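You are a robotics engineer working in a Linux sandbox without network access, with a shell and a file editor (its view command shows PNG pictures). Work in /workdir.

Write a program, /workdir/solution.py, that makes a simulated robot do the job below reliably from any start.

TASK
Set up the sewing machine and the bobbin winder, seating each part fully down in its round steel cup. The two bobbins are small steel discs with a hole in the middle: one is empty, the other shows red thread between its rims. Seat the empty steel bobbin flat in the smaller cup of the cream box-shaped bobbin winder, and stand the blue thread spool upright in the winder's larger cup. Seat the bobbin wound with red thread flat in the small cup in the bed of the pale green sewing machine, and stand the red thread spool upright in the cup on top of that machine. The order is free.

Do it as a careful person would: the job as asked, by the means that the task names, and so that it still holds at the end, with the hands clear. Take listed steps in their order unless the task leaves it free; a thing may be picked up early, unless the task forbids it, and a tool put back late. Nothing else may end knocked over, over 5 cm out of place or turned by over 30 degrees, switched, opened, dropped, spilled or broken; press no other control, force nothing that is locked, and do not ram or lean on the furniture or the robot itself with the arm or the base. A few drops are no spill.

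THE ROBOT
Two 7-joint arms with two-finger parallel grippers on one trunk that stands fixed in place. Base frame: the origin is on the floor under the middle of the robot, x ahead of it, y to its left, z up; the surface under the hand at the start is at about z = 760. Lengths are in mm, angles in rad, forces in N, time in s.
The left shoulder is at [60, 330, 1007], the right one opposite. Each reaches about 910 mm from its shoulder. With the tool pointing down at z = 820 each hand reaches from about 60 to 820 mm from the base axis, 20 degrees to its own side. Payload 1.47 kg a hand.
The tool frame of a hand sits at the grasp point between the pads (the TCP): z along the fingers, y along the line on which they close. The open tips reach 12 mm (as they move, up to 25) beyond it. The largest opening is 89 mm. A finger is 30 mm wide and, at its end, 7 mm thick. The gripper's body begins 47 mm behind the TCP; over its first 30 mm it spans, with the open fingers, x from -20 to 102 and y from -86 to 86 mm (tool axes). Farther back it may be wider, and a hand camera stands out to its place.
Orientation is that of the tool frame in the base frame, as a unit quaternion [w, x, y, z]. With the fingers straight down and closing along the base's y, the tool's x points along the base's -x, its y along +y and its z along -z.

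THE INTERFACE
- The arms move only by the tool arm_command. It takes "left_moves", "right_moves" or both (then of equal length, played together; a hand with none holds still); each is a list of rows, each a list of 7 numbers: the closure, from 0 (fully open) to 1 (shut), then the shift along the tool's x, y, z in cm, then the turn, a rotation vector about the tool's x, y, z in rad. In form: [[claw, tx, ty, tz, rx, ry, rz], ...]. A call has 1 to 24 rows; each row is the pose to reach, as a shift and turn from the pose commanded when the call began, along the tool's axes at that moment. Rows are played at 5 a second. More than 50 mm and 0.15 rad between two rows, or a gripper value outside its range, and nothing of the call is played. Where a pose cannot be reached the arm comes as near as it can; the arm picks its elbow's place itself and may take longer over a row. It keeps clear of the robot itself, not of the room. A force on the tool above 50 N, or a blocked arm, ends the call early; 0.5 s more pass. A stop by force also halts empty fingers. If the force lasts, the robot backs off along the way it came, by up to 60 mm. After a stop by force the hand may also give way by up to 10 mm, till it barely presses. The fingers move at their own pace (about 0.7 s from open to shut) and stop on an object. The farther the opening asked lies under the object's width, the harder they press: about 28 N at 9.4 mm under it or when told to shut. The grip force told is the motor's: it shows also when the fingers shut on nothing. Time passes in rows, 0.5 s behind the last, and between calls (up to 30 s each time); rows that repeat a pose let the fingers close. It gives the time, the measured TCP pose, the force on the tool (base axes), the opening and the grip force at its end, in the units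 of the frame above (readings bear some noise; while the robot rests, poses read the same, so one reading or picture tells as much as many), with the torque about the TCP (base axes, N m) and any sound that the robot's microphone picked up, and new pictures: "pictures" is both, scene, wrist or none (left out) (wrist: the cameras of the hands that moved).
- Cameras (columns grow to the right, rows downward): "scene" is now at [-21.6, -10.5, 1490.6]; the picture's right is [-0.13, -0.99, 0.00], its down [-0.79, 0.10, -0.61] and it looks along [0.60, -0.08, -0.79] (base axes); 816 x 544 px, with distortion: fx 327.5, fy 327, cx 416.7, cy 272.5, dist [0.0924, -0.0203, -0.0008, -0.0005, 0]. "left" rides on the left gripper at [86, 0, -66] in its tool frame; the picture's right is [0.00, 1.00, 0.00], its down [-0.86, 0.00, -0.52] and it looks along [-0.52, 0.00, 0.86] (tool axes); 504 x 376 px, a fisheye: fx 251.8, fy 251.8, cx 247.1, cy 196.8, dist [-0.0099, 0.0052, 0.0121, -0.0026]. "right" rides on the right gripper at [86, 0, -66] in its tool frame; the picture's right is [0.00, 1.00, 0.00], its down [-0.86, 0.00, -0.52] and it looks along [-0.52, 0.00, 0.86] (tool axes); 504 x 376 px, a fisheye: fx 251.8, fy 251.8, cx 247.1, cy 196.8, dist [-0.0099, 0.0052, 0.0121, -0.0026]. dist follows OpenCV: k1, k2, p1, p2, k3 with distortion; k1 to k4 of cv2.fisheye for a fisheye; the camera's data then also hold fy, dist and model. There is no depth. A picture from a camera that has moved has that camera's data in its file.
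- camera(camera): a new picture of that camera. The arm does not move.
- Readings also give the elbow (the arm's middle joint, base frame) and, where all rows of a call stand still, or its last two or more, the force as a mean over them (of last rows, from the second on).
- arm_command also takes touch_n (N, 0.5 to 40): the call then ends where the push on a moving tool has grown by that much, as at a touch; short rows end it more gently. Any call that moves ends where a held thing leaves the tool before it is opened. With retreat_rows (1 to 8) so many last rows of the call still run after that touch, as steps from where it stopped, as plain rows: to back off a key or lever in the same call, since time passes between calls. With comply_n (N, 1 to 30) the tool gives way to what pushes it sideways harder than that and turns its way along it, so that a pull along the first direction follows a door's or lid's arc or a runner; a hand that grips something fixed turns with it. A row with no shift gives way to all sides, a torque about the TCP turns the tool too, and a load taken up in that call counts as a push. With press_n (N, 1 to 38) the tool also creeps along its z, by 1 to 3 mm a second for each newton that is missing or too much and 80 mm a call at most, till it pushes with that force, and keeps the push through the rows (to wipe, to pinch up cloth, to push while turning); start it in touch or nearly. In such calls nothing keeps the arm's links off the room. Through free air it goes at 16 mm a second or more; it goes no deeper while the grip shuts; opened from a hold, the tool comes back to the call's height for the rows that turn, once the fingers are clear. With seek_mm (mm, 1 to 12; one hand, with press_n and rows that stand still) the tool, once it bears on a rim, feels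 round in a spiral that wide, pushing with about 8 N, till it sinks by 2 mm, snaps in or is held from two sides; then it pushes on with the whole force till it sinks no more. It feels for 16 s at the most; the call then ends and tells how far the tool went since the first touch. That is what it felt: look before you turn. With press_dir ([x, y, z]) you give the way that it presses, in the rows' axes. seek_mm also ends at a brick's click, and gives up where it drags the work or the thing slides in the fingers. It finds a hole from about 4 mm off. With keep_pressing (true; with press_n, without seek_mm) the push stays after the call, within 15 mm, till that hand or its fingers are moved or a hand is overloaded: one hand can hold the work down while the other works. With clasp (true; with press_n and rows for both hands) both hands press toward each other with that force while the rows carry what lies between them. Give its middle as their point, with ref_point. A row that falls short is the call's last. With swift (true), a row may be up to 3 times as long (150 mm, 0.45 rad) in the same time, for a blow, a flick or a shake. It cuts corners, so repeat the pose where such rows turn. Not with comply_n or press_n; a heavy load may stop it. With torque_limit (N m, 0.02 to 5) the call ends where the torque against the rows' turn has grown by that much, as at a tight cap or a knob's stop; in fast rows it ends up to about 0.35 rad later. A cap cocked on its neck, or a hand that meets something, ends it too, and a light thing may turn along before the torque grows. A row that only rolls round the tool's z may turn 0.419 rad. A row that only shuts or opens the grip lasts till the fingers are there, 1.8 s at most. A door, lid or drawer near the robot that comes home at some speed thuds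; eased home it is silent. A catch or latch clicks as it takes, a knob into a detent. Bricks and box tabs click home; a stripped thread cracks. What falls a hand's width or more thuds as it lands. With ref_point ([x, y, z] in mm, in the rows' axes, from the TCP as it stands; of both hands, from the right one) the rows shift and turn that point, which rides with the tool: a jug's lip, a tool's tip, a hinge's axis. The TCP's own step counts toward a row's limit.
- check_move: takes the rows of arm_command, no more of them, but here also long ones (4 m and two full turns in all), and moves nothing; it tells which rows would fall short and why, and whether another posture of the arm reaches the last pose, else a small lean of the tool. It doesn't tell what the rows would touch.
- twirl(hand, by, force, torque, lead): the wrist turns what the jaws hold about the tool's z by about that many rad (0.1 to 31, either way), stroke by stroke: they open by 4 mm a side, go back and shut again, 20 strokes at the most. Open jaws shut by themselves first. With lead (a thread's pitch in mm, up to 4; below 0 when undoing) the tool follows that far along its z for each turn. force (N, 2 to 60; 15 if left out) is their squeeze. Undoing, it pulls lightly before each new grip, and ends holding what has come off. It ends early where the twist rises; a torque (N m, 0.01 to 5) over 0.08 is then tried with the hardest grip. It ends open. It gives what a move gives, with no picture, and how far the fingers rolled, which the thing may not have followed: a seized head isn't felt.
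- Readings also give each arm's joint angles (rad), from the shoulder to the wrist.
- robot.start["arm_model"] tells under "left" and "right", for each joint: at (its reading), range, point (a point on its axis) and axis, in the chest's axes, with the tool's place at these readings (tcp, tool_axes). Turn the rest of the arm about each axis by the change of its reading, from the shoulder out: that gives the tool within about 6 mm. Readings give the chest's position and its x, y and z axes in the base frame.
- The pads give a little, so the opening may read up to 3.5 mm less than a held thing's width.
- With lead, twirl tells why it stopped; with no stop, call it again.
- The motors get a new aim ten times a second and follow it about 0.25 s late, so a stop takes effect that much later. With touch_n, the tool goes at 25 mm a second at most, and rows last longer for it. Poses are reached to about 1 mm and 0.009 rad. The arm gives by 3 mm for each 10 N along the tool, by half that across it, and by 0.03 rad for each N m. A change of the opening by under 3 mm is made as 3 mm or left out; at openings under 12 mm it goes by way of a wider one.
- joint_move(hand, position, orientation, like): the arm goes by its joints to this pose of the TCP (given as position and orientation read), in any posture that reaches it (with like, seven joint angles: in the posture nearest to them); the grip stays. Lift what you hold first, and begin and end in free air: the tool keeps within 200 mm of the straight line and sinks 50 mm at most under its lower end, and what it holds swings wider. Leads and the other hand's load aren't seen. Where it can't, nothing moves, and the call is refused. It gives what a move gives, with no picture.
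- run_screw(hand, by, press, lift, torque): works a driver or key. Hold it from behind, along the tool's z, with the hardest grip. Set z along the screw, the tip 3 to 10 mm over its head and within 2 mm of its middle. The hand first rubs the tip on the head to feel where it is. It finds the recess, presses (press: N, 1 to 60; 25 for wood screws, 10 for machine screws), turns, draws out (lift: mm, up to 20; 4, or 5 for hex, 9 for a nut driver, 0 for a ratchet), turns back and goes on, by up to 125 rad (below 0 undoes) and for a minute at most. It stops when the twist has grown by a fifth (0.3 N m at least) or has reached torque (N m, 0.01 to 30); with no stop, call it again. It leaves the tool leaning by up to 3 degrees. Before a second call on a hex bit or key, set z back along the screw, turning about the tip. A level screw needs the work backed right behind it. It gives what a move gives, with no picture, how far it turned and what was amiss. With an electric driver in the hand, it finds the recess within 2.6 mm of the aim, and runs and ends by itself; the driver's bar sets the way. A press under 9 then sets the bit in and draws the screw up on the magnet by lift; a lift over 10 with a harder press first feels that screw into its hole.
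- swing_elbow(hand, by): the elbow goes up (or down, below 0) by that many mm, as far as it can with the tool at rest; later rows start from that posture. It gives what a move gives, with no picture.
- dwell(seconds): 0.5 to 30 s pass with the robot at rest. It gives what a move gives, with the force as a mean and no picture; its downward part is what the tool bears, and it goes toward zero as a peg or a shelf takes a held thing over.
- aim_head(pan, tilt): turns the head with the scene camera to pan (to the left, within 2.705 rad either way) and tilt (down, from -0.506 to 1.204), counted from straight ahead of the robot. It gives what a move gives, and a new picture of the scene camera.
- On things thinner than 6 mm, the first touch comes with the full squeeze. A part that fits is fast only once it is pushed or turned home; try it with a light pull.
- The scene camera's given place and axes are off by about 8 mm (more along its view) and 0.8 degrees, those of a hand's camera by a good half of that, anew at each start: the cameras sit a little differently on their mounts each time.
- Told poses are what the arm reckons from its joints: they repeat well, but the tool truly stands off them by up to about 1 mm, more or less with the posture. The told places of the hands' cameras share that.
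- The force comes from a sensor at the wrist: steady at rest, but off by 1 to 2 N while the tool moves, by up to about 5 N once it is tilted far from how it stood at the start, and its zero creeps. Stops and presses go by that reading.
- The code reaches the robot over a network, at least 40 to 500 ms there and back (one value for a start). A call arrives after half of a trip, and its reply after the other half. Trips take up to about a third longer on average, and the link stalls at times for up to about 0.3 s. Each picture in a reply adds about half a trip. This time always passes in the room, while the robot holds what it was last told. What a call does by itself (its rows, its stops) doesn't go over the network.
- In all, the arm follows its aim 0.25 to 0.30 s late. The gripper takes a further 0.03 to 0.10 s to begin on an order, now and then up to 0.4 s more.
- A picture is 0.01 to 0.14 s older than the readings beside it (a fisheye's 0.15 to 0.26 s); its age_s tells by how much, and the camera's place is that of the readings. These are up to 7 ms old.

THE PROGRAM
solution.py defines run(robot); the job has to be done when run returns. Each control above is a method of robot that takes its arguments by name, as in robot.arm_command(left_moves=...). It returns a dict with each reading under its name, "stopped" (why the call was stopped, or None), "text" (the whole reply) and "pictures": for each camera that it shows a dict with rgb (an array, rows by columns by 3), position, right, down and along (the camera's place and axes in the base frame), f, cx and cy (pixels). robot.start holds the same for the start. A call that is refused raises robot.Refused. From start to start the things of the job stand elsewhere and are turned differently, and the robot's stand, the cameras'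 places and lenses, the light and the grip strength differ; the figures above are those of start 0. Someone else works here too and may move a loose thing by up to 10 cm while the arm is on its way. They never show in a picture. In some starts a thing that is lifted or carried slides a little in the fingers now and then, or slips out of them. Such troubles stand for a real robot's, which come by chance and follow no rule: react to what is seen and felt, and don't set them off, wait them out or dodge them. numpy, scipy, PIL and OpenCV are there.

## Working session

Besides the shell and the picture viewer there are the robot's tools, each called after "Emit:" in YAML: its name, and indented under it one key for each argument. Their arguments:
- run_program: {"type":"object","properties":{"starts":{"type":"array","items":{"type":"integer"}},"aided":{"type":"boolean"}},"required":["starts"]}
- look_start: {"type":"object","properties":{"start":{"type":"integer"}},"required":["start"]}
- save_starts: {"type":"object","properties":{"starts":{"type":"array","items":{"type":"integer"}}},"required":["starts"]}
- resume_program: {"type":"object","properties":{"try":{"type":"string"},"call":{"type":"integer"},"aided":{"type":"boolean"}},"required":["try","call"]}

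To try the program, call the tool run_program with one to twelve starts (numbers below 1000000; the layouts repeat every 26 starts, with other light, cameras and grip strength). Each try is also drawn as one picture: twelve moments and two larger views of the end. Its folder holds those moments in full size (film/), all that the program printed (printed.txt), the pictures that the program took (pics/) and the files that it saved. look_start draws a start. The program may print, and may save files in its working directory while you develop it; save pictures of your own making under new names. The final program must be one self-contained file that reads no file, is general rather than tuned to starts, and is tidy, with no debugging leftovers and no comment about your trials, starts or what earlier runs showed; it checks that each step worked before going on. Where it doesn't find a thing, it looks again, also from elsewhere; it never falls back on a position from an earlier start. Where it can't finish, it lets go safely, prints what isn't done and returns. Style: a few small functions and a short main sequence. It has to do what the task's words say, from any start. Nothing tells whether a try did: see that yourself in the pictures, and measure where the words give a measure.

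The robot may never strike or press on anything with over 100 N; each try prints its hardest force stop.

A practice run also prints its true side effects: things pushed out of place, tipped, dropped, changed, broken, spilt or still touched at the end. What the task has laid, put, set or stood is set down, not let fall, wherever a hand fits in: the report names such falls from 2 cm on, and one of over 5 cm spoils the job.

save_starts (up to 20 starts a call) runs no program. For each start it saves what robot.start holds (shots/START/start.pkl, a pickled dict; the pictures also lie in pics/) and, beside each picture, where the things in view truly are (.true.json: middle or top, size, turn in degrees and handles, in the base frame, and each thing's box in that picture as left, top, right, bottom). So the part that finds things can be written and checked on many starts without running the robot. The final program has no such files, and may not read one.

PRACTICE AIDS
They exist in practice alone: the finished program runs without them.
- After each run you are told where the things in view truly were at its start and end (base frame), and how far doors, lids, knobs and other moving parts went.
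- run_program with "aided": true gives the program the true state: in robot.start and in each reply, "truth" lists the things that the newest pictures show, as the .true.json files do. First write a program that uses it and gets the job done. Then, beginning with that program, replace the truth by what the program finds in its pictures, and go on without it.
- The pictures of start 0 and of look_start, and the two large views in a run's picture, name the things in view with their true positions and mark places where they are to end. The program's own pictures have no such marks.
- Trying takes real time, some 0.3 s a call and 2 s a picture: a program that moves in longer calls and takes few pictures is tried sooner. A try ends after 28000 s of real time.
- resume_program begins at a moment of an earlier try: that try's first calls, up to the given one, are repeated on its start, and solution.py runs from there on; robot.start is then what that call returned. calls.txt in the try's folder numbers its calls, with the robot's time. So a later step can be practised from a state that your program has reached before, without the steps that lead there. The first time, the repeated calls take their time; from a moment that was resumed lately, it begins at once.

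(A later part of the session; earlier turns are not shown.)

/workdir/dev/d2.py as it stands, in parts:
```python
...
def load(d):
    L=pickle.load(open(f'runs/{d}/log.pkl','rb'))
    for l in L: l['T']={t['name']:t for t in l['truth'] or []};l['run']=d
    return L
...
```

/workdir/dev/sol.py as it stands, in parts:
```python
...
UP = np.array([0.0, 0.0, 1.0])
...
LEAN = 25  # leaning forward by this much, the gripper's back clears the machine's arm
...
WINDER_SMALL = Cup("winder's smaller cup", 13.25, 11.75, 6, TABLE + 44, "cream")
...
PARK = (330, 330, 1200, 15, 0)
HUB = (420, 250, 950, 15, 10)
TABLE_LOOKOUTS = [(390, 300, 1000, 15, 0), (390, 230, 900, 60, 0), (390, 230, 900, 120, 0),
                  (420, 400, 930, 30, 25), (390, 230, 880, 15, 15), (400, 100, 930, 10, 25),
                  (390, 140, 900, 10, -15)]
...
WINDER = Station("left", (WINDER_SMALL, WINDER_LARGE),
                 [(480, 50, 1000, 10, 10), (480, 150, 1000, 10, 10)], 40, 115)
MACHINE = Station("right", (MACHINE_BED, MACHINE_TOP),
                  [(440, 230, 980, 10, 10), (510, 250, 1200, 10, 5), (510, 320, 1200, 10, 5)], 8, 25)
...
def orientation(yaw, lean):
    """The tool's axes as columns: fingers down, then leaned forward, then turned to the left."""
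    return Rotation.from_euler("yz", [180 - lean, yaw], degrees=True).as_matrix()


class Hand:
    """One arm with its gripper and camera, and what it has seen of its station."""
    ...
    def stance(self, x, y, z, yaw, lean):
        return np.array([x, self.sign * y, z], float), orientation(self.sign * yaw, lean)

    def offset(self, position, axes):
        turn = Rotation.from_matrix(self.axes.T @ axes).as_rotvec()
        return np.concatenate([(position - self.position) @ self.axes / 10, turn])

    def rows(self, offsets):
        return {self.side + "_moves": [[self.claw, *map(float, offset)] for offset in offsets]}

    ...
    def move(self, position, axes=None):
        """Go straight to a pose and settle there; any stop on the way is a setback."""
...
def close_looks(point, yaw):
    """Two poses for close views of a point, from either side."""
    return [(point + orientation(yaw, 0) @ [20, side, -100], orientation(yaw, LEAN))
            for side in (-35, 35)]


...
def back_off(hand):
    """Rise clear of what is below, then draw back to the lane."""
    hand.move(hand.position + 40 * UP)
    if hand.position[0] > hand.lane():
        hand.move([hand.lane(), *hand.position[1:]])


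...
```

```bash
cd /workdir && sed -n 360,720p dev/sol.py; cat dev/tail.py; cat dev/scramble.py
```

```text
# ---------------------------------------------------------------- the hands

def orientation(yaw, lean):
    """The tool's axes as columns: fingers down, then leaned forward, then turned to the left."""
    return Rotation.from_euler("yz", [180 - lean, yaw], degrees=True).as_matrix()


class Hand:
    """One arm with its gripper and camera, and what it has seen of its station."""

    def __init__(self, robot, station):
        self.robot, self.station, self.side = robot, station, station.side
        self.sign = 1 if self.side == "left" else -1
        self.claw, self.mount, self.overview, self.cups = 0.0, np.zeros(6), [], {}
        self.read(robot.start)
        picture = robot.camera(camera=self.side)["pictures"][self.side]
        self.eye = (picture["position"] - self.position) @ self.axes
        self.gaze = np.array([picture["right"], picture["down"], picture["along"]]) @ self.axes

    def read(self, reply):
        self.position = np.array(reply[self.side + "_position"], float)
        self.axes = Rotation.from_quat(np.roll(reply[self.side + "_orientation"], -1)).as_matrix()
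        self.gap = reply[self.side + "_finger_gap"]

    def holding(self):
        return self.claw == 1 and self.gap > 5

    def lane(self):
        """The x of a free strip of table in front of the appliance."""
        return min((floor[0] for floor in self.cups.values()), default=HUB[0] + LANE) - LANE

    def stance(self, x, y, z, yaw, lean):
        return np.array([x, self.sign * y, z], float), orientation(self.sign * yaw, lean)

    def offset(self, position, axes):
        turn = Rotation.from_matrix(self.axes.T @ axes).as_rotvec()
        return np.concatenate([(position - self.position) @ self.axes / 10, turn])

    def rows(self, offsets):
        return {self.side + "_moves": [[self.claw, *map(float, offset)] for offset in offsets]}

    def reaches(self, poses):
        reply = self.robot.check_move(**self.rows(self.offset(*pose) for pose in poses))
        return "fall short" not in reply["text"]

    def move(self, position, axes=None):
        """Go straight to a pose and settle there; any stop on the way is a setback."""
        axes, held = self.axes if axes is None else axes, self.holding()
        for _ in range(3):
            goal = self.offset(position, axes)
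            count = int(max(np.linalg.norm(goal[:3]) / 4, np.linalg.norm(goal[3:]) / 0.13)) + 1
            offsets = [goal * min(k / count, 1) for k in range(1, count + 3)]
            reply = self.robot.arm_command(**self.rows(offsets[:24]))
            self.read(reply)
            if held and (not self.holding() or "left the tool" in (reply["stopped"] or "")):
                raise Setback("it slipped out of the fingers")
            if reply["stopped"]:
                raise DeadEnd(reply["stopped"])
            if len(offsets) <= 24:
                return

    def feel(self, position):
        """Creep to a position; tells whether a light touch ended the move before."""
        offsets = np.linspace(0, self.offset(position, self.axes), 25)[1:]
        reply = self.robot.arm_command(touch_n=4, **self.rows(offsets))
        self.read(reply)
        return bool(reply["stopped"])

    def grip(self, gap):
        self.claw = max(0.0, 1 - gap / WIDEST)
        self.read(self.robot.arm_command(**self.rows([np.zeros(6)])))

    def look(self):
        picture = self.robot.camera(camera=self.side)["pictures"][self.side]
        view = View(picture, self.position + self.axes @ self.eye, self.gaze @ self.axes.T)
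        return view.correct(self.mount)

    def look_from(self, poses):
        views = []
        for pose in poses:
            self.move(*pose)
            views.append(self.look())
        return views


# ---------------------------------------------------------------- looking

def survey(hand, lookouts, shift):
    hand.move(*hand.stance(*HUB))
    hand.overview = hand.look_from(hand.stance(*np.add(lookout, [*shift, 0, 0]))
                                   for lookout in lookouts)
    hand.move(*hand.stance(*HUB))
    return hand.overview


def find_cups(hand):
    """Survey the table and the appliance, calibrate the camera and find the two cups."""
    for shift in SHIFTS[:2]:
        views = survey(hand, TABLE_LOOKOUTS + hand.station.lookouts, shift)
        mount = calibrate(views[:len(TABLE_LOOKOUTS)], hand.stance(*HUB)[0])
        if mount is not None:
            hand.mount = mount
            hand.cups = search_cups(hand.station.cups, [view.correct(mount) for view in views],
                                    hand.stance(550, 200, 0, 0, 0)[0])
        if hand.cups:
            return
    raise DeadEnd("the cups were not found")


def close_looks(point, yaw):
    """Two poses for close views of a point, from either side."""
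    return [(point + orientation(yaw, 0) @ [20, side, -100], orientation(yaw, LEAN))
            for side in (-35, 35)]


def grip_yaw(hand, part, pose):
    """A yaw at which the hand reaches the part and its fingers close across the part's axis."""
    yaws = hand.sign * np.arange(10, 115, 30)
    if tilt(pose) > (45 if part.shape == "bobbin" else 20):
        along = np.degrees(np.arctan2(pose[4], pose[3]))
        yaws = [(along + skew + 90) % 180 - 90 + turn
                for skew in (0, 12, -12, 24, -24) for turn in (0, hand.sign * 180)]
    limit = hand.station.swing if TABLE + 45 < pose[2] < TABLE + 150 else 115
    for yaw in yaws:
        down = pose[:3] + 20 * UP, orientation(yaw, LEAN)
        if abs(yaw) < limit and hand.reaches([*close_looks(pose[:3], yaw), down]):
            return yaw
    return None


def sightings(hand, part, views, middle, half):
    """Where the part may be, outside the cups and within the hand's room; best first."""
    levels = TABLE, min(cup.level for cup in hand.cups)
    return [(quality, pose) for quality, pose in search_part(part, views, middle, half, levels)
            if quality > FAINT and NEAREST < pose[0] < hand.lane() + LANE + hand.station.room
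            and all(np.linalg.norm(pose[:3] - floor) > 10 for floor in hand.cups.values())]


def close_in(hand, part, pose):
    """Follow a sighting with close views; gives the part's exact pose, or None."""
    for _ in range(3):
        aim, yaw = pose[:3], grip_yaw(hand, part, pose)
        if yaw is None:
            break
        views = hand.look_from(close_looks(aim + part.height / 2 * UP, yaw))
        found = sightings(hand, part, views, aim, 150)
        if not found or found[0][0] < SURE:
            break
        quality, pose = found[0]
        if np.linalg.norm(pose[:3] - aim) < 20:
            return settle(part, views, quality, pose, TABLE)
    return None


def find_part(hand, part):
    """Look for the part, from other places too if need be; gives its pose."""
    for shift in SHIFTS:
        views = survey(hand, TABLE_LOOKOUTS, shift)
        middle = hand.stance(*np.add(HUB[:3], shift), 0, 0)[0]
        for _, sighting in sightings(hand, part, views, middle, 380)[:3]:
            pose = close_in(hand, part, sighting)
            if pose is not None:
                return pose
            hand.move(*hand.stance(*HUB))
    raise DeadEnd("it was not found within reach")


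def free_spot(hand):
    """The place along the lane, as x and y of a stance, with the fewest edges around it."""
    x, spots = hand.lane() - 50, np.arange(160, 330, 10)

    def clutter(y):
        points = plane(hand.stance(x, y, 0, 0, 0)[0], 36, 1.5, TABLE)
        return np.mean([(view.at("edge", points) ** 2).mean() for view in hand.overview
                        if view.at("clear", points).all()] or [1])

    return x, min(spots, key=clutter)


def inspect_cup(hand, part, cup):
    """Look at the cup from close by: gives the part's pose if it is there, else measures the cup."""
    floor = hand.cups[cup]
    views = hand.look_from(close_looks(floor + cup.depth * UP, hand.sign * 10))
    quality, pose = search_part(part, views, floor, 30, [cup.level])[0]
    if quality > SURE:
        return settle(part, views, quality, pose, cup.level)
    seeds = [[*spot, cup.level, *UP] for spot in
             ring_spots(views, floor, 30, cup.level + cup.depth, cup.mouth, 5)]
    quality, pose = fit(cup, views, seeds, (3, 3, 0, 0, 0, 0))[0]
    if quality < SURE:
        hand.cups = {}
        raise Setback(f"the {cup.name} is not where it was seen")
    hand.cups[cup] = pose[:3]
    return None


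def is_seated(part, pose, cup, floor):
    error = pose[:3] - part.height / 2 * UP - floor
    return tilt(pose) < ASKEW and np.linalg.norm(error[:2]) < 10 and error[2] < 0.45 * cup.depth


# ---------------------------------------------------------------- handling

def pick(hand, part, pose):
    """Grip the part across its axis; gives the middle of its lower end in the tool's frame."""
    centre, lying, yaw = pose[:3], tilt(pose) > 45, grip_yaw(hand, part, pose)
    if yaw is None:
        raise DeadEnd("it is out of reach")
    axes, base = orientation(yaw, LEAN), centre - part.height / 2 * UP
    goal = (centre - 5 * UP if lying else base + part.grip * UP) - axes @ PINCH
    hand.move(goal + 80 * UP, axes)
    hand.grip(2 * part.radius + 24)
    hand.move(goal + (part.radius + 22) * UP, axes)
    quality, seen = fit(part, [hand.look()], [pose], (3, 3, 0, 0, 0, 0))[0]
    if quality < 0.7 * SURE or np.linalg.norm(seen[:3] - centre) > 5:
        raise Setback("it has moved")
    hand.feel(goal)
    if hand.position[2] > goal[2] + 0.35 * part.radius:
        raise Setback("the fingers met something")
    hand.grip(0)
    if not -6 < hand.gap - 2 * part.radius < 3:
        hand.grip(2 * part.radius + 24)
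        raise Setback("the grip missed it")
    return (base - hand.position) @ hand.axes * [1, 0, 1]


def back_off(hand):
    """Rise clear of what is below, then draw back to the lane."""
    hand.move(hand.position + 40 * UP)
    if hand.position[0] > hand.lane():
        hand.move([hand.lane(), *hand.position[1:]])


def set_down(hand, lean):
    """Set the held part down on a free spot, with the hand at that lean, and let go."""
    back_off(hand)
    x, y = free_spot(hand)
    hand.move(*hand.stance(x, y, TABLE + 80, 90, LEAN))
    hand.move(*hand.stance(x, y, TABLE + 60, 90, lean))
    hand.feel(hand.position - 45 * UP)
    hand.grip(hand.gap + 24)


def insert(hand, part, cup, held):
    """Carry the part to the cup and lower it, shifting it if it lands on the rim; then let go."""
    axes = orientation(hand.sign * 10, LEAN)
    goal = hand.cups[cup] - axes @ held
    back_off(hand)
    for point in [hand.lane(), goal[1], hand.position[2]], goal + [-90, 0, 30], goal + 30 * UP:
        hand.move(point, axes)
    for nudge in NUDGES:
        hand.move(goal + [*nudge, cup.depth + 7], axes)
        touched = hand.feel(goal + [*nudge, -6])
        if not (touched and hand.holding()):
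            break
        if hand.position[2] - goal[2] < 0.68 * cup.depth:
            return hand.grip(2 * part.radius + 20)
    raise Setback("it did not go down into the cup")


def withdraw(hand, stance):
    """Leave the work with empty, open fingers."""
    if hand.holding():
        set_down(hand, LEAN)
    if hand.position[2] < PARK[2] - 20:
        back_off(hand)
    if hand.axes[2, 0] > 0.5:  # turning while leaned back would swing the wrist over the bench
        hand.move(hand.position + 40 * UP, orientation(hand.sign * 90, 0))
    hand.claw = 0.0
    hand.move(*hand.stance(*stance))


def seat(hand, part, cup):
    """Work on one part until it is seen to sit in its cup; tells whether it does."""
    for _ in range(ATTEMPTS):
        try:
            withdraw(hand, HUB)
            if not hand.cups:
                find_cups(hand)
            pose = inspect_cup(hand, part, cup)
            if pose is None:
                withdraw(hand, HUB)
                pose = find_part(hand, part)
            elif is_seated(part, pose, cup, hand.cups[cup]):
                return True
            held = pick(hand, part, pose)
            if tilt(pose) > ASKEW:
                set_down(hand, LEAN - 80 if tilt(pose) > 45 else LEAN)
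            else:
                insert(hand, part, cup, held)
        except (Setback, hand.robot.Refused) as trouble:
            print(f"{part.name}: {trouble}")
            if isinstance(trouble, DeadEnd):
                break
    return False


def park(hand):
    for _ in range(3):
        try:
            return withdraw(hand, PARK)
        except (Setback, hand.robot.Refused) as trouble:
            print(f"{hand.side} hand: {trouble}")


def run(robot):
    hands = {station.side: Hand(robot, station) for station in (WINDER, MACHINE)}
    for hand in hands.values():
        park(hand)
    done = {}
    for side, part, cup in JOBS * 2:  # the second round checks that each part still sits
        done[part, cup] = seat(hands[side], part, cup)
        park(hands[side])
    missing = [f"{part.name} in the {cup.name}" for (part, cup), sits in done.items() if not sits]
    print("Not done: " + "; ".join(missing) if missing else "All four parts are seated.")


# ==== DEV LOGGING ====
import pickle as _pk, sys as _sys, time as _time
_MOUNT={};_LOG=[];_EV=[];_TRUTH={};_CUR=[None]
_NAME={'blue thread spool':'blue thread spool','red thread spool':'red thread spool','empty bobbin':'bare steel bobbin','red bobbin':'red bobbin',
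 WINDER_SMALL.name:"bobbin winder's chuck",WINDER_LARGE.name:"bobbin winder's spool cup",MACHINE_BED.name:"sewing machine's bobbin cup",MACHINE_TOP.name:"sewing machine's spool cup"}
class _Robot:
    def __init__(s,r): s._r=r;s.start=r.start;s.Refused=r.Refused;s.n=0;s.last=None
    def __getattr__(s,k):
        f=getattr(s._r,k)
        def g(**kw):
            r=f(**kw);s.n+=1;s.last=r
            if r.get('stopped') and 'as was asked' not in r['stopped']:
                sd='left' if 'left_moves' in kw else 'right';_say('  STOP call',s.n,r['stopped'][:90],_r1(r[sd+'_position']),_r1(r[sd+'_ft_force']))
            for t in r.get('truth') or []: _TRUTH[t['name']]=t
            return r
        return g
def _tr(thing):
    t=_TRUTH.get(_NAME[thing.name]);return np.array(t.get('centre',t.get('top'))) if t else np.full(3,np.nan)
_look=Hand.look
def _look2(hand):
    v=_look(hand);f=_sys._getframe(1);names=[]
    while f: names.append(f.f_code.co_name);f=f.f_back
    tag=[n for n in names if n in('survey','inspect_cup','find_part','pick','find_cups')]
    _LOG.append(dict(tag=tag,job=_CUR[0],side=hand.side,p=hand.position,R=hand.axes,gap=hand.gap,pic=v.picture,nominal=v.nominal,mount=hand.mount,call=hand.robot.n,truth=hand.robot.last.get('truth')))
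    return v
Hand.look=_look2
_out=open('dev.txt','w')
def _say(*a): print(*a,file=_out,flush=True)
def _wrap(name,after):
    f=globals()[name]
    def g(*a):
        try: r=f(*a)
        except Setback as e: _say(' ',name,'SETBACK',str(e)[:70]);raise
        after(r,*a);return r
    globals()[name]=g
_r1=lambda x:np.round(x,1).tolist()
_wrap('find_cups',lambda r,h:_MOUNT.update({h.side:h.mount}) or _say(h.side,'mount',_r1(h.mount),'cups',[_r1((p-_tr(c))[:2]) for c,p in h.cups.items()]))
_wrap('search_part',lambda r,p,v,*a:_say('  search %d %.2f'%(len(v),r[0][0]),_r1(r[0][1][:3]-_tr(p)),'tilt %.0f'%tilt(r[0][1]),_TRUTH.get(_NAME[p.name],{}).get('tilt')))
_wrap('find_part',lambda r,h,p:_say('  found',_r1(r[:3]-_tr(p))))
_fit=fit;_Q=[0]
def fit(*a):
    r=_fit(*a);_Q[0]=round(r[0][0],2);return r
_wrap('inspect_cup',lambda r,h,p,c:r is None and _say('  cup',_Q[0],_r1((h.cups[c]-_tr(c))[:2])))
_wrap('is_seated',lambda r,p,pose,c,fl:_say('  seated',r,_r1(pose[:3]-fl-p.height/2*UP)))
_wrap('pick',lambda r,h,p,pose:_say('  pick',_Q[0],_r1(r),h.gap,'call',h.robot.n))
_feel=Hand.feel
def _feel2(h,p):
    r=_feel(h,p)
    if _sys._getframe(1).f_code.co_name=='insert': _say('  lower',_r1(h.position-p-6*UP))
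    return r
Hand.feel=_feel2
_wrap('insert',lambda *a:0)
_wrap('set_down',lambda r,h,l:_say('  set_down',_r1(h.position),'call',h.robot.n))
_seat=seat
def seat(h,p,c):
    _CUR[0]=_NAME[p.name];_say(p.name,'call',h.robot.n);return _seat(h,p,c)
_run=run
def run(robot):
    try: _run(_Robot(robot))
    finally:
        for l in _LOG:
            m=_MOUNT.get(l['side'],l['mount']);p,a=l['nominal'];l['position'],l['axes']=p+m[:3]@a,Rotation.from_rotvec(m[3:]/100).as_matrix()@a
        _pk.dump(_LOG,open('log.pkl','wb'))


_run2=_run
def _run(robot):
    hands={st.side:Hand(robot,st) for st in (WINDER,MACHINE)}
    for h in hands.values(): park(h)
    rng=np.random.default_rng(int(robot.start['left_position'][0]*10))
    for side,part,cup in JOBS:
        h=hands[side];_CUR[0]=_NAME[part.name];_say('SCRAMBLE',part.name)
        if part.shape=='spool' and rng.random()<.5: continue
        try:
            withdraw(h,HUB)
            if not h.cups: find_cups(h)
            try: pick(h,part,find_part(h,part))
            except Setback: withdraw(h,HUB);pick(h,part,find_part(h,part))
            back_off(h);x,y=free_spot(h);yaw=rng.uniform(80,110)
            h.move(*h.stance(x,y,TABLE+80,yaw,LEAN));h.move(*h.stance(x,y,TABLE+60,yaw,-60));h.feel(h.position-45*UP);h.grip(h.gap+24)
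        except Setback as e: _say('scramble failed',e)
        park(h)
    robot.start=robot.last;_run2(robot)
```

```bash
cd /workdir && ls runs/ | tail -20; ls runs/015_start45; for s in 45 48; do echo == $s; cat runs/015_start$s/dev.txt | cut -c1-170; cat runs/015_start$s/printed.txt; done; head -5 runs/015_start45/calls.txt | cut -c1-300
```

```text
012_start9
013_start19
013_start31
013_start33
013_start36
013_start37
013_start38
013_start39
013_start40
013_start41
013_start42
014_start39
014_start43
014_start44
014_start46
015_start39
015_start45
015_start48
015_start49
015_start66
calls.txt
dev.txt
film
film.png
log.pkl
pics
printed.txt
solution.py
== 45
SCRAMBLE blue thread spool
SCRAMBLE red thread spool
SCRAMBLE empty bobbin
left mount [0.8, -1.4, -7.9, 0.5, -0.5, -0.4] cups [[0.2, 0.8], [0.1, 0.7]]
  search 7 0.57 [0.3, 0.2, -0.4] tilt 2 0
  search 2 0.54 [0.7, 0.7, -1.1] tilt 2 0
  found [-0.1, 0.5, 0.0]
  pick SETBACK it has moved
  search 7 0.59 [0.5, 0.7, -0.4] tilt 1 0
  search 2 0.53 [1.1, 1.1, -0.5] tilt 1 0
  found [0.7, 1.1, 0.0]
  pick 0.47 [9.7, 0.0, 32.3] 19.6 call 81
SCRAMBLE red bobbin
right mount [4.2, 0.5, -7.3, 0.2, -0.1, 0.2] cups [[-0.1, 1.2], [-0.5, 0.4]]
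  search 7 0.56 [-0.4, 1.1, -0.0] tilt 1 0
  search 2 0.55 [0.3, 1.0, -1.4] tilt 3 0
  found [-1.0, 1.1, 0.0]
  pick 0.48 [10.3, -0.0, 31.6] 19.6 call 141
blue thread spool call 153
left mount [1.0, -1.3, -8.3, 0.5, -0.4, -0.4] cups [[0.5, 0.8], [0.1, 0.7]]
  search 2 0.04 [163.8, -61.5, 38.5] tilt 51 0
  cup 0.72 [0.3, 1.5]
  search 7 0.38 [0.6, 0.5, 0.1] tilt 1 0
  search 2 0.56 [0.5, 0.5, 0.2] tilt 1 0
  found [0.5, 0.5, 0.0]
  pick 0.52 [15.8, 0.0, 43.9] 32.1 call 209
  lower [-0.2, -0.8, 0.0]
  search 2 0.52 [0.5, 1.4, 0.2] tilt 1 0
  seated True [0.6, -0.4, 0.0]
red thread spool call 226
right mount [4.7, 0.5, -7.3, 0.1, -0.1, 0.5] cups [[-0.9, 0.9], [-0.2, 0.9]]
  search 2 0.17 [288.9, 109.5, 262.1] tilt 83 0
  cup 0.67 [-0.4, 1.3]
  search 7 0.46 [2.2, 4.6, -0.1] tilt 12 0
  search 2 0.53 [0.4, 0.3, 0.1] tilt 1 0
  found [0.4, 0.5, 0.0]
  pick 0.48 [15.7, 0.0, 43.1] 29.5 call 288
  lower [0.2, 0.2, 0.1]
  search 2 0.50 [0.2, 0.8, 0.1] tilt 1 0
  seated True [-0.0, 0.8, 0.0]
empty bobbin call 305
  search 2 0.13 [176.8, -61.0, 42.0] tilt 23 90
  cup 0.74 [0.2, 0.9]
  search 7 0.26 [1.0, 0.9, -1.5] tilt 81 90
  search 2 0.53 [0.3, 1.1, -0.6] tilt 88 90
  found [0.6, 0.5, 0.2]
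  pick 0.49 [7.7, -0.0, 25.5] 19.2 call 343
  set_down [376.3, 226.2, 793.4] call 349
  search 2 0.10 [176.4, -121.9, 39.0] tilt 48 0
  cup 0.74 [0.4, 0.4]
  search 7 0.58 [-0.5, -0.3, 0.6] tilt 1 0
  search 7 0.56 [-0.2, -0.1, 0.2] tilt 1 0
  search 2 0.09 [-228.4, 442.9, 5.5] tilt 88 0
  search 7 0.52 [0.2, -0.2, -0.2] tilt 7 0
  find_part SETBACK it was not found within reach
red bobbin call 440
  search 2 0.03 [169.9, -123.0, 51.7] tilt 86 90
  cup 0.69 [-1.0, 1.3]
  search 7 0.23 [0.7, 0.2, -2.4] tilt 83 90
  search 2 0.48 [-0.2, 1.0, -0.9] tilt 85 90
  found [0.0, 1.6, 0.2]
  pick 0.33 [7.3, -0.0, 26.6] 19.2 call 478
  set_down [330.1, -296.7, 796.7] call 484
  search 2 0.04 [181.5, -17.0, 57.4] tilt 71 0
  cup 0.74 [0.0, -0.4]
  search 7 0.55 [0.9, -1.1, -1.3] tilt 0 0
  search 7 0.58 [0.4, -0.5, -0.4] tilt 4 0
  search 7 0.50 [1.0, -0.2, -0.0] tilt 2 0
  find_part SETBACK it was not found within reach
blue thread spool call 567
  search 2 0.49 [1.3, 0.1, 0.1] tilt 1 0
  seated True [1.1, -1.5, 0.0]
red thread spool call 575
  search 2 0.50 [1.1, 0.3, -0.1] tilt 0 0
  seated True [0.4, -0.2, 0.0]
empty bobbin call 583
  search 2 0.12 [179.6, -110.9, 45.8] tilt 89 0
  cup 0.73 [0.8, 0.6]
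  search 7 0.59 [-0.1, -0.3, 0.3] tilt 2 0
  search 7 0.56 [-0.2, -0.2, 0.3] tilt 1 0
  search 2 0.09 [-233.8, 433.1, 11.5] tilt 88 0
  search 7 0.48 [-0.1, 0.1, -1.1] tilt 2 0
  search 2 0.19 [-50.0, -502.7, 6.6] tilt 77 0
  find_part SETBACK it was not found within reach
red bobbin call 685
  search 2 0.03 [190.3, -2.8, 58.0] tilt 85 0
  cup 0.73 [-0.1, 0.2]
  search 7 0.53 [0.7, -0.8, -0.8] tilt 1 0
  search 7 0.28 [0.4, -0.2, -2.6] tilt 7 0
  search 7 0.46 [1.4, -0.6, 0.0] tilt 1 0
  find_part SETBACK it was not found within reach
empty bobbin: it was not found within reach
red bobbin: it was not found within reach
empty bobbin: it was not found within reach
red bobbin: it was not found within reach
Not done: empty bobbin in the winder's smaller cup; red bobbin in the cup in the machine's bed
== 48
SCRAMBLE blue thread spool
left mount [-0.3, 2.7, 0.1, 0.5, -0.6, 0.6] cups [[1.6, -0.9], [0.8, -0.9]]
  search 7 0.48 [-0.3, -0.3, 1.1] tilt 1 0
  search 2 0.52 [-0.0, 0.1, 0.0] tilt 1 0
  found [-0.1, 0.1, 0.0]
  pick 0.48 [15.4, -0.0, 43.9] 31.6 call 53
SCRAMBLE red thread spool
right mount [2.1, 1.4, 5.8, -0.2, -0.2, -1.0] cups [[0.1, 1.6], [-1.6, 1.2]]
  search 7 0.51 [0.2, 1.5, 0.5] tilt 1 0
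  search 2 0.56 [-0.2, 1.5, 0.1] tilt 1 0
  found [-0.4, 1.4, 0.0]
  pick 0.52 [16.0, -0.0, 43.3] 30.4 call 112
SCRAMBLE empty bobbin
  search 7 0.41 [-0.4, 0.1, -0.2] tilt 3 0
  search 2 0.50 [-0.9, 0.3, 0.2] tilt 2 0
  found [-0.5, 0.2, 0.0]
  pick 0.5 [10.2, -0.0, 31.9] 20.8 call 150
SCRAMBLE red bobbin
  search 7 0.38 [-1.5, 1.3, 0.2] tilt 4 0
  search 2 0.44 [-1.9, 1.4, 0.0] tilt 5 0
  found [-1.8, 0.9, 0.0]
  pick 0.39 [10.0, -0.0, 32.1] 20.8 call 188
blue thread spool call 200
left mount [0.3, 2.7, 0.3, 0.5, -0.7, 0.6] cups [[0.8, -0.4], [0.5, -0.9]]
  search 2 0.04 [171.0, -144.0, 42.9] tilt 52 90
  cup 0.88 [-0.6, 0.1]
  search 7 0.44 [-0.2, 0.4, -0.6] tilt 85 90
  search 2 0.56 [-0.4, -0.1, -0.5] tilt 89 90
  found [-0.4, -0.4, 0.5]
  pick 0.5 [13.4, 0.0, 39.3] 29.5 call 258
  set_down [424.8, 219.7, 807.4] call 264
  search 2 0.05 [169.2, -211.8, 44.5] tilt 55 90
  cup 0.88 [1.0, -0.4]
  search 7 0.55 [0.4, 0.0, -1.0] tilt 89 90
  STOP call 303 stopped in row 1 (left hand): the arm was blocked (arm near the robot's body); the command [397.7, 145.9, 916.1] [0.2, 0.1, -0.1]
  find_part SETBACK stopped in row 1 (left hand): the arm was blocked (arm near the robot'
  STOP call 304 stopped in row 1 (left hand): the arm was blocked (arm near the robot's body); the command [397.7, 145.9, 916.1] [0.2, 0.0, -0.1]
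  STOP call 305 stopped in row 1 (left hand): the arm was blocked (arm near the robot's body); the command [397.7, 145.9, 916.1] [0.1, 0.1, -0.1]
  STOP call 306 stopped in row 1 (left hand): the arm was blocked (arm near the robot's body); the command [397.7, 145.9, 916.1] [0.2, 0.1, 0.0]
red thread spool call 306
right mount [2.2, 1.3, 5.5, -0.2, -0.3, -1.0] cups [[0.4, 0.6], [-0.7, 0.7]]
  search 2 0.17 [223.6, -230.2, 265.9] tilt 89 90
  cup 0.77 [-1.1, 1.8]
  search 7 0.44 [-1.1, 0.5, -0.6] tilt 88 90
  search 2 0.49 [-0.6, 2.0, 1.0] tilt 89 90
  found [-0.7, 1.4, 0.5]
  pick 0.45 [13.6, -0.0, 40.2] 29.5 call 366
  set_down [385.5, -199.6, 804.3] call 372
  search 2 0.18 [236.1, -198.2, 264.3] tilt 90 90
  cup 0.74 [-0.7, 3.2]
  search 7 0.43 [-1.1, 2.9, -0.6] tilt 87 90
  search 7 0.38 [-1.0, 3.8, 0.4] tilt 86 90
  search 7 0.46 [-1.3, 4.2, -1.0] tilt 85 90
  find_part SETBACK it was not found within reach
empty bobbin call 457
  search 2 0.10 [178.8, -106.8, 49.1] tilt 51 0
  cup 0.79 [0.6, 0.3]
  search 7 0.43 [0.0, -0.7, 0.1] tilt 1 0
  search 7 0.34 [2.7, -1.1, 0.4] tilt 23 0
  search 2 0.34 [-1.9, 0.2, 1.4] tilt 6 0
  search 2 0.11 [225.9, -91.6, 4.2] tilt 88 0
  search 7 0.47 [-0.3, -0.4, 0.2] tilt 7 0
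  search 2 0.38 [-0.4, -0.8, 0.4] tilt 3 0
  find_part SETBACK it was not found within reach
red bobbin call 580
  search 2 0.04 [186.6, -22.3, 53.4] tilt 89 90
  cup 0.64 [-0.5, 3.9]
  search 7 0.37 [-0.9, 2.0, -1.9] tilt 87 90
  search 2 0.49 [-1.5, 3.8, -2.0] tilt 85 90
  found [-1.5, 2.4, 0.2]
  pick 0.42 [7.5, 0.0, 26.3] 19.6 call 617
  set_down [380.5, -246.6, 793.4] call 623
  search 2 0.04 [182.2, -32.8, 58.9] tilt 81 0
  cup 0.65 [-1.2, 3.8]
  search 7 0.53 [-0.9, 2.5, -0.6] tilt 2 0
  search 7 0.16 [-0.6, 2.3, 0.1] tilt 3 0
  search 7 0.39 [-1.2, 2.3, 0.3] tilt 10 0
  find_part SETBACK it was not found within reach
blue thread spool call 710
  search 2 0.05 [180.7, -223.8, 33.5] tilt 55 90
  cup 0.86 [1.0, -0.3]
  search 7 0.57 [0.5, 0.4, -1.7] tilt 89 90
  search 7 0.55 [0.2, -0.1, -1.2] tilt 89 90
  search 2 0.53 [-0.5, 0.0, -0.1] tilt 90 90
  found [-0.8, 0.2, 0.5]
  pick 0.47 [16.7, 0.0, 42.6] 29.5 call 784
  set_down [423.5, 207.8, 811.8] call 789
  search 2 0.05 [180.4, -203.2, 24.3] tilt 54 90
  cup 0.86 [1.0, -0.2]
  search 7 0.57 [0.2, 0.0, 0.1] tilt 89 90
  search 2 0.56 [0.5, 0.2, -0.0] tilt 90 90
  found [0.5, 0.2, -0.0]
  pick 0.49 [14.0, 0.0, 39.7] 29.5 call 830
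  set_down [422.0, 219.3, 800.2] call 835
  search 2 0.05 [175.2, -213.7, 38.1] tilt 55 90
  cup 0.87 [0.1, -0.9]
  search 7 0.55 [0.5, -0.2, -1.4] tilt 88 90
  search 7 0.59 [0.5, -0.1, -1.2] tilt 89 90
  search 2 0.14 [-73.6, -197.7, -6.1] tilt 86 90
  search 2 0.16 [7.3, -8.2, 0.2] tilt 82 90
  search 7 0.54 [0.0, -0.2, -1.2] tilt 89 90
  search 2 0.52 [0.4, -0.2, -1.2] tilt 89 90
  find_part SETBACK it was not found within reach
red thread spool call 963
  search 2 0.18 [232.2, -191.8, 269.3] tilt 88 90
  cup 0.72 [-0.4, 3.3]
  search 7 0.45 [-1.0, 2.8, -0.9] tilt 89 90
  search 7 0.39 [-1.0, 3.3, 1.0] tilt 86 90
  search 7 0.51 [-2.1, 3.1, 0.2] tilt 88 90
  find_part SETBACK it was not found within reach
empty bobbin call 1042
  search 2 0.14 [186.0, -90.7, 46.9] tilt 83 0
  cup 0.77 [1.5, 1.1]
  search 7 0.40 [0.3, -0.4, -0.7] tilt 2 0
  search 7 0.41 [-0.3, -0.7, 0.0] tilt 3 0
  search 2 0.43 [-0.4, -0.4, 0.0] tilt 3 0
  found [-0.3, -0.5, 0.0]
  pick SETBACK the fingers met something
  search 2 0.10 [186.5, -92.3, 47.6] tilt 84 0
  cup 0.79 [1.4, -0.0]
  search 7 0.39 [-0.4, -0.8, 0.1] tilt 2 0
  search 7 0.28 [0.1, -1.3, 0.9] tilt 8 0
  search 2 0.42 [-0.2, -0.4, -0.3] tilt 3 0
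  found [-0.2, -0.4, 0.0]
  pick SETBACK it is out of reach
red bobbin call 1167
  search 2 0.03 [178.1, -49.9, 49.5] tilt 47 0
  cup 0.59 [-0.9, 3.7]
  search 7 0.52 [-1.0, 3.1, -0.1] tilt 4 0
  search 7 0.15 [-1.2, 2.4, -0.1] tilt 5 0
  search 7 0.33 [-1.9, 2.2, -1.4] tilt 6 0
  find_part SETBACK it was not found within reach
blue thread spool: stopped in row 1 (left hand): the arm was blocked (arm near the robot's body); the commanded pose is now the measured one
left hand: stopped in row 1 (left hand): the arm was blocked (arm near the robot's body); the commanded pose is now the measured one
left hand: stopped in row 1 (left hand): the arm was blocked (arm near the robot's body); the commanded pose is now the measured one
left hand: stopped in row 1 (left hand): the arm was blocked (arm near the robot's body); the commanded pose is now the measured one
red thread spool: it was not found within reach
empty bobbin: it was not found within reach
red bobbin: it was not found within reach
blue thread spool: it was not found within reach
red thread spool: it was not found within reach
empty bobbin: the fingers met something
empty bobbin: it is out of reach
red bobbin: it was not found within reach
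Not done: blue thread spool in the winder's larger cup; red thread spool in the cup on top of the machine; empty bobbin in the winder's smaller cup; red bobbin in the cup in the machine's bed
1 0.3 s camera
2 0.9 s camera
3 4.0 s arm_command
4 6.2 s arm_command
5 9.0 s arm_command
```

```bash
cd /workdir && ls; ls shots | head -40; python3 -c "
import pickle,json
s=pickle.load(open('shots/0/start.pkl','rb'))
print([k for k in s])
for side in 'left','right':
    print(side, json.dumps(s['arm_model'][side],default=lambda x:x.tolist()))
print(s['text'][:3000])
"
```

```text
data
dev
pics
runs
shots
solution.py
start0
0
1
10
11
12
13
14
15
16
17
18
19
2
20
21
22
23
24
25
3
4
5
6
7
8
9
['stopped', 'text', 'time', 'left_position', 'left_orientation', 'left_ft_force', 'left_ft_torque', 'left_finger_gap', 'left_grip_force', 'left_joint angles', 'left_elbow', 'right_position', 'right_orientation', 'right_ft_force', 'right_ft_torque', 'right_finger_gap', 'right_grip_force', 'right_joint angles', 'right_elbow', 'chest position', 'chest axes', 'head pan, tilt', 'pictures', 'arm_model']
left {"at": [0.81489, -0.22777, -0.18047, 1.54147, -0.04171, 1.82404, -2.51293], "range": [[-3.05433, 3.05433], [-2.02458, 2.05949], [-3.05433, 3.05433], [-0.05236, 3.15905], [-3.05433, 3.05433], [-1.65806, 3.10669], [-3.05433, 3.05433]], "point": [[60.0, 330.0, 0.0], [60.0, 330.0, 0.0], [14.6, 378.2, 285.4], [56.0, 348.0, 297.1], [310.4, 167.1, 457.9], [310.4, 167.1, 457.9], [371.9, 122.4, 360.9]], "axis": [[0.0, 0.0, -1.0], [0.7276, 0.686, 0.0], [0.1549, -0.1644, -0.9742], [0.5958, 0.8021, -0.0406], [-0.7832, 0.5691, -0.2506], [0.5879, 0.8089, -0.0002], [0.0001, 0.0002, 1.0]], "slides": [false, false, false, false, false, false, false], "tcp": [371.9, 122.4, 211.1], "tool_axes": [[-1.0, -0.0002, 0.0001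], [-0.0002, 1.0, -0.0002], [-0.0001, -0.0002, -1.0]]}
right {"at": [1.22522, -0.41731, -0.47595, 1.46049, -0.21049, 2.04797, -2.45358], "range": [[-3.05433, 3.05433], [-2.02458, 2.05949], [-3.05433, 3.05433], [-0.05236, 3.15905], [-3.05433, 3.05433], [-1.65806, 3.10669], [-3.05433, 3.05433]], "point": [[60.0, -330.0, 0.0], [60.0, -330.0, 0.0], [19.8, -441.7, 267.8], [56.8, -409.8, 286.8], [275.5, -251.3, 511.2], [275.5, -251.3, 511.2], [334.2, -203.1, 414.2]], "axis": [[0.0, 0.0, 1.0], [-0.9409, 0.3388, 0.0], [-0.1373, -0.3814, 0.9142], [-0.6944, 0.6952, 0.1857], [0.687, 0.5636, 0.4587], [-0.6343, 0.7731, 0.0001], [-0.0006, -0.0004, -1.0]], "slides": [false, false, false, false, false, false, false], "tcp": [334.2, -203.2, 264.4], "tool_axes": [[-1.0, 0.0009, 0.0006], [0.0009, 1.0, -0.0004], [-0.0006, -0.0004, -1.0]]}
time: 0.0
left_position: [372.0, 122.5, 1218.0]
left_orientation: [0.0, 0.0, 1.0, 0.0]
left_ft_force: [0.0, 0.0, 0.0]
left_ft_torque: [0.0, 0.0, 0.0]
left_finger_gap: 88.8
left_grip_force: 0.0
left_joint angles: [0.815, -0.229, -0.18, 1.541, -0.042, 1.824, -2.513]
left_elbow: [56.2, 348.0, 1303.9]
right_position: [334.1, -203.2, 1271.3]
right_orientation: [0.0, 0.0, 1.0, 0.0]
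right_ft_force: [0.0, 0.0, 0.0]
right_ft_torque: [0.0, 0.0, 0.0]
right_finger_gap: 88.8
right_grip_force: 0.0
right_joint angles: [1.225, -0.417, -0.476, 1.461, -0.211, 2.047, -2.454]
right_elbow: [56.9, -409.8, 1294.1]
chest position: [0.0, -0.1, 1006.9]
chest axes: [[1.0, 0.0004, 0.0], [-0.0004, 1.0, 0.0], [0.0, 0.0, 1.0]]
head pan, tilt: [-0.131, 0.915]
```

```bash
cd /workdir && cat > dev/probe.py <<'EOF'

def run(robot):
    h=Hand(robot,WINDER)
    h.cups={WINDER_SMALL:np.array([560.,140,804])}
    def J(tag):
        r=robot.dwell(seconds=0.5);print(tag,np.round(r['left_position']),np.round(r['left_joint angles'],2),r['left_elbow'])
    J('start')
    h.claw=0.5
    back_off(h);J('back')
    h.move(h.position + 40 * UP, orientation(h.sign * 90, 0));J('straight')
    h.claw=0
    h.move(*h.stance(*HUB));J('hub')
    p=np.array([385.,226,766])
    for yaw in 10,40,70:
        down = p + 20 * UP, orientation(yaw, LEAN)
        print(yaw,robot.check_move(**h.rows(h.offset(*q) for q in [*close_looks(p, yaw), down]))['text'])
    for l in TABLE_LOOKOUTS:
        h.move(*h.stance(*l));J(l)
    h.move(*h.stance(*HUB));J('hub')
    for yaw in 10,40,70:
        down = p + 20 * UP, orientation(yaw, LEAN)
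        print(yaw,robot.check_move(**h.rows(h.offset(*q) for q in [*close_looks(p, yaw), down]))['text'])
EOF
cat dev/sol.py dev/probe.py > solution.py
```

```text
(no output)
```

Emit:
resume_program:
  try: "015_start45"
  call: 349
  aided: true

```text
start 45: the program ran to its end; ended at 809 s after 30 calls; force stops 0; side effects: none; picture: runs/016_start45/film.png
truly, at the start (base frame, mm): bare steel bobbin middle [405.0, 186.0, 766.0], turned -63.0 degrees; bobbin winder's chuck top [555.0, 90.0, 804.0], turned -90.0 degrees; blue thread spool middle [383.0, 72.0, 781.0], turned 54.0 degrees; bobbin winder's spool cup top [555.0, 10.0, 803.0], turned -90.0 degrees; red bobbin middle [363.0, -254.0, 766.0], turned -83.0 degrees; sewing machine's bobbin cup top [514.0, -290.0, 813.0], turned -90.0 degrees; red thread spool middle [274.0, -486.0, 781.0], turned 87.0 degrees; sewing machine's spool cup top [576.0, -340.0, 1028.0], turned -90.0 degrees; button press lever middle [579.0, 298.0, 1082.0], turned to 0.0 degrees (shut 0.0, open 66.0); sewing machine sew key middle [536.0, -198.0, 925.0], slid to -0.0 (shut 0.0, open 2.0)
truly, at the end (base frame, mm): bare steel bobbin middle [382.0, 216.0, 766.0], turned 172.0 degrees; bobbin winder's chuck top [555.0, 90.0, 804.0], turned -90.0 degrees; blue thread spool middle [555.0, 10.0, 824.0], turned 54.0 degrees; bobbin winder's spool cup top [555.0, 10.0, 803.0], turned -90.0 degrees; red bobbin middle [342.0, -180.0, 770.0], turned 164.0 degrees; sewing machine's bobbin cup top [514.0, -290.0, 813.0], turned -90.0 degrees; red thread spool middle [575.0, -339.0, 1049.0], turned 148.0 degrees; sewing machine's spool cup top [576.0, -340.0, 1028.0], turned -90.0 degrees; bobbin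 winder switch middle [497.0, 50.0, 780.0], turned to -7.0 degrees (shut -7.0, open 7.0); bobbin winder spindle middle [555.0, 90.0, 804.0], turned to -0.0 degrees (shut 0.0, open 90.0); bobbin winder middle [545.0, 50.0, 787.0], turned -90.0 degrees; denim patch middle [382.0, -18.0, 763.0], its own corners [[469.0, -70.0, 763.0], [455.0, 47.0, 765.0], [298.0, 32.0, 763.0], [312.0, -85.0, 763.0]], 100% lying open; button press lever middle [579.0, 298.0, 1082.0], turned to 0.0 degrees (shut 0.0, open 66.0); button press ram middle [651.0, 329.0, 937.0], slid to 0.0 (shut 0.0, open 76.0); bobbin winder cord middle [698.0, 52.0, 775.0]; brass thimble middle [700.0, 230.0, 771.0], turned 90.0 degrees
truly, parts that move: button press lever turns from 0 (shut) to 66 (open) degrees: 0 at the start, 0 to 0 on the way, 0 at the end; sewing machine sew key slides from 0 (shut) to 2 (open) mm: -0 at the start, -0 to -0 on the way, -0 at the end; button press ram slides from 0 (shut) to 76 (open) mm: 0 at the start, 0 to 0 on the way, 0 at the end; sewing machine hand wheel turns from 0 (shut) to 180 (open) degrees: -0 at the start, -0 to -0 on the way, 0 at the end; sewing machine foot lifter turns from 0 (shut) to 40 (open) degrees: 40 at the start, 40 to 40 on the way, 40 at the end; sewing machine switch turns from -7 (shut) to 7 (open) degrees: -7 at the start, -7 to -7 on the way, -7 at the end; sewing machine presser foot slides from 0 (shut) to 16 (open) mm: 16 at the start, 16 to 16 on the way, 16 at the end; bobbin winder spindle turns from 0 (shut) to 90 (open) degrees: -0 at the start, -0 to -0 on the way, -0 at the end
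start [376. 226. 793.] [-1.55 -1.35  1.48  2.63  1.63  1.91  3.04] [107.1, 44.1, 1075.1]
back [375. 226. 832.] [-1.56 -1.43  1.34  2.61  1.56  2.05  3.06] [107.9, 41.0, 1058.9]
straight [375. 226. 832.] [-1.56 -1.43  1.34  2.61  1.56  2.05  3.06] [107.9, 41.0, 1058.9]
hub [420. 250. 950.] [-1.42 -1.66  0.99  2.43  1.26  1.86  2.66] [59.9, 32.1, 1009.0]
10 left hand would fall short: row 1, 2, 3 (row 1: the arm would meet the robot's body; short by 6.0 mm and 0.017 rad; another posture of the arm reaches the last pose)
40 left hand would fall short: row 1, 2, 3 (row 1: the arm would meet the robot's body; short by 64.0 mm and 0.297 rad; another posture of the arm reaches the last pose)
70 left hand would fall short: row 1, 2, 3 (row 1: joint 2, 7 at its end (1 is at the shoulder); short by 66.0 mm and 0.663 rad; another posture of the arm reaches the last pose)
(390, 300, 1000, 15, 0) [ 390.  300. 1000.] [-1.59 -1.45  0.89  2.3   1.    1.96  2.5 ] [106.0, 43.9, 1075.1]
(390, 230, 900, 60, 0) [390. 250. 928.] [-1.75 -2.02  0.83  2.38  1.35  2.4   3.06] [149.0, 61.9, 912.9]
(390, 230, 900, 120, 0) [390. 250. 928.] [-1.75 -2.02  0.83  2.38  1.35  2.4   3.06] [149.0, 61.9, 912.9]
(420, 400, 930, 30, 25) [419. 401. 930.] [-1.57 -1.78  1.09  2.69  1.46  1.6   2.58] [105.1, 37.9, 970.0]
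(390, 230, 880, 15, 15) [390. 229. 880.] [-0.89 -1.26  1.22  2.7   1.19  1.18  2.92] [-75.0, 87.0, 1113.1]
(400, 100, 930, 10, 25) [397. 144. 913.] [-0.83 -1.53  1.22  2.57  1.28  1.35  3.06] [-102.1, 81.9, 1036.0]
(390, 140, 900, 10, -15) [397. 144. 913.] [-0.83 -1.53  1.22  2.56  1.28  1.35  3.06] [-99.9, 81.0, 1036.9]
hub [398. 146. 913.] [-0.83 -1.53  1.22  2.56  1.28  1.35  3.06] [-100.0, 81.0, 1038.0]
10 left hand would fall short: row 1, 2, 3 (row 1: the arm would meet the robot's body; short by 4.0 mm and 0.0 rad; another posture of the arm reaches the last pose)
40 left hand would fall short: row 1, 2, 3 (row 1: the arm would meet the robot's body; short by 62.0 mm and 0.489 rad; another posture of the arm reaches the last pose)
70 left hand would fall short: row 1, 2, 3 (row 1: the arm would meet the robot's body; short by 69.0 mm and 1.012 rad; another posture of the arm reaches the last pose)
```

```bash
cd /workdir && python3 -c "
import pickle,json,numpy as np
for i in range(26):
    s=pickle.load(open(f'shots/{i}/start.pkl','rb'))
    print(i,s['left_position'],s['left_joint angles'],s['right_position'],s['right_joint angles'])
" | head -26
```

```text
0 [372.0, 122.5, 1218.0] [0.815, -0.229, -0.18, 1.541, -0.042, 1.824, -2.513] [334.1, -203.2, 1271.3] [1.225, -0.417, -0.476, 1.461, -0.211, 2.047, -2.454]
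1 [376.3, 107.2, 1218.4] [0.902, -0.188, -0.239, 1.501, -0.045, 1.824, -2.485] [358.9, -156.6, 1218.0] [1.185, -0.37, -0.459, 1.623, -0.168, 1.85, -2.435]
2 [345.6, 183.8, 1217.5] [0.81, -0.408, -0.223, 1.689, -0.091, 1.85, -2.56] [358.4, -157.6, 1217.9] [1.187, -0.375, -0.461, 1.627, -0.169, 1.85, -2.435]
3 [386.0, 68.9, 1218.9] [0.583, -0.079, 0.084, 1.391, 0.007, 1.826, -2.473] [333.4, -205.3, 1242.9] [1.222, -0.496, -0.463, 1.613, -0.232, 1.969, -2.424]
4 [373.4, 117.9, 1218.0] [0.895, -0.218, -0.241, 1.531, -0.054, 1.824, -2.494] [359.0, -155.6, 1263.4] [1.089, -0.253, -0.414, 1.389, -0.11, 1.983, -2.499]
5 [380.2, 95.6, 1217.5] [0.628, -0.15, 0.002, 1.47, 0.002, 1.822, -2.508] [264.1, -181.0, 1306.1] [0.986, -0.408, -0.192, 1.374, -0.093, 2.168, -2.382]
6 [339.7, 194.6, 1275.4] [1.077, -0.349, -0.403, 1.419, -0.152, 2.042, -2.515] [307.5, -89.4, 1263.4] [0.695, -0.229, 0.056, 1.395, 0.016, 1.976, -2.386]
7 [364.7, 141.4, 1217.8] [1.157, -0.316, -0.443, 1.59, -0.136, 1.838, -2.447] [344.5, -186.3, 1246.9] [1.337, -0.445, -0.536, 1.55, -0.243, 1.97, -2.393]
8 [370.7, 125.8, 1217.6] [0.915, -0.243, -0.262, 1.552, -0.065, 1.826, -2.498] [354.3, -166.3, 1263.1] [1.25, -0.312, -0.517, 1.417, -0.166, 1.993, -2.457]
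9 [367.2, 136.3, 1217.9] [1.121, -0.293, -0.417, 1.576, -0.122, 1.834, -2.454] [348.7, -179.3, 1218.0] [1.26, -0.464, -0.496, 1.672, -0.225, 1.876, -2.402]
10 [367.7, 133.1, 1248.6] [0.927, -0.204, -0.283, 1.414, -0.061, 1.925, -2.513] [371.6, -124.4, 1248.3] [0.62, -0.173, -0.03, 1.393, -0.007, 1.918, -2.55]
11 [383.1, 81.3, 1218.2] [0.658, -0.112, -0.003, 1.429, 0.0, 1.824, -2.485] [329.6, -211.9, 1251.1] [1.216, -0.499, -0.457, 1.587, -0.234, 1.997, -2.429]
12 [376.1, 108.7, 1218.0] [0.99, -0.197, -0.311, 1.504, -0.061, 1.824, -2.471] [352.0, -171.4, 1217.8] [1.173, -0.419, -0.449, 1.658, -0.185, 1.861, -2.436]
13 [308.7, 86.8, 1283.6] [0.71, -0.168, 0.051, 1.264, 0.009, 2.046, -2.375] [339.8, -194.9, 1239.0] [1.267, -0.475, -0.494, 1.606, -0.236, 1.953, -2.41]
14 [372.0, 123.1, 1218.3] [0.719, -0.225, -0.106, 1.543, -0.024, 1.822, -2.531] [337.8, -198.5, 1218.5] [1.265, -0.534, -0.485, 1.712, -0.253, 1.901, -2.388]
15 [341.7, 191.4, 1217.9] [1.508, -0.583, -0.6, 1.688, -0.339, 1.932, -2.276] [359.2, -157.2, 1218.4] [1.168, -0.368, -0.449, 1.623, -0.164, 1.848, -2.44]
16 [275.0, 165.3, 1297.1] [0.745, -0.372, -0.052, 1.393, -0.024, 2.119, -2.456] [375.7, -110.0, 1217.3] [0.791, -0.192, -0.15, 1.51, -0.03, 1.822, -2.505]
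17 [285.7, 144.7, 1285.5] [0.869, -0.344, -0.115, 1.412, -0.042, 2.068, -2.4] [364.2, -144.0, 1218.1] [1.087, -0.314, -0.394, 1.595, -0.124, 1.836, -2.464]
18 [289.3, 137.6, 1283.6] [0.827, -0.325, -0.084, 1.407, -0.03, 2.059, -2.407] [346.0, -183.8, 1252.3] [1.333, -0.421, -0.541, 1.517, -0.232, 1.981, -2.403]
19 [320.0, 15.5, 1257.8] [0.752, -0.023, 0.126, 1.197, 0.003, 1.967, -2.264] [289.8, -263.2, 1304.9] [1.281, -0.548, -0.44, 1.389, -0.29, 2.234, -2.424]
20 [306.8, 91.7, 1268.8] [0.733, -0.223, 0.026, 1.37, 0.007, 1.993, -2.381] [297.5, -117.4, 1300.0] [0.853, -0.218, -0.089, 1.248, -0.023, 2.11, -2.389]
21 [375.6, 110.3, 1242.5] [0.705, -0.145, -0.082, 1.384, -0.012, 1.902, -2.522] [290.9, -134.0, 1306.4] [0.787, -0.248, -0.058, 1.25, -0.017, 2.138, -2.419]
22 [381.3, 88.8, 1218.2] [0.738, -0.133, -0.082, 1.45, -0.012, 1.822, -2.487] [259.6, -187.5, 1314.1] [0.993, -0.407, -0.195, 1.337, -0.096, 2.203, -2.386]
23 [375.7, 111.5, 1218.7] [0.864, -0.199, -0.213, 1.511, -0.042, 1.824, -2.494] [286.0, -144.5, 1284.8] [0.845, -0.344, -0.098, 1.417, -0.038, 2.065, -2.407]
24 [381.1, 90.3, 1218.1] [0.63, -0.136, 0.01, 1.454, 0.002, 1.822, -2.501] [332.5, -206.4, 1217.8] [1.234, -0.557, -0.464, 1.731, -0.255, 1.908, -2.396]
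25 [459.6, 55.0, 1247.4] [0.408, 0.316, 0.312, 0.794, -0.106, 2.042, -2.484] [324.5, -218.5, 1276.3] [1.297, -0.475, -0.494, 1.466, -0.255, 2.087, -2.419]
```

```bash
cd /workdir && cat > dev/probe.py <<'EOF'

def run(robot):
  for st in WINDER,MACHINE:
    h=Hand(robot,st)
    h.cups={WINDER_SMALL:np.array([560.,140,804])}
    s=h.side
    def J(tag):
        r=robot.dwell(seconds=0.5);print(tag,np.round(r[s+'_position']),np.round(r[s+'_joint angles'],2),r[s+'_elbow'])
    J('start')
    h.move(*h.stance(*PARK));J('park')
    h.move(*h.stance(*HUB));J('hub')
    for l in TABLE_LOOKOUTS:
        h.move(*h.stance(*l));J(l)
    h.move(*h.stance(*HUB));J('hub')
    for l in [(380,226,900,10,25),(380,226,900,50,25),(380,226,900,90,25),(380,226,900,90,0),(380,226,900,90,-30),(380,226,900,90,-55),(380,226,900,90,0),HUB,PARK]:
        h.move(*h.stance(*l));J(l)
EOF
cat dev/sol.py dev/probe.py > solution.py
```

```text
(no output)
```

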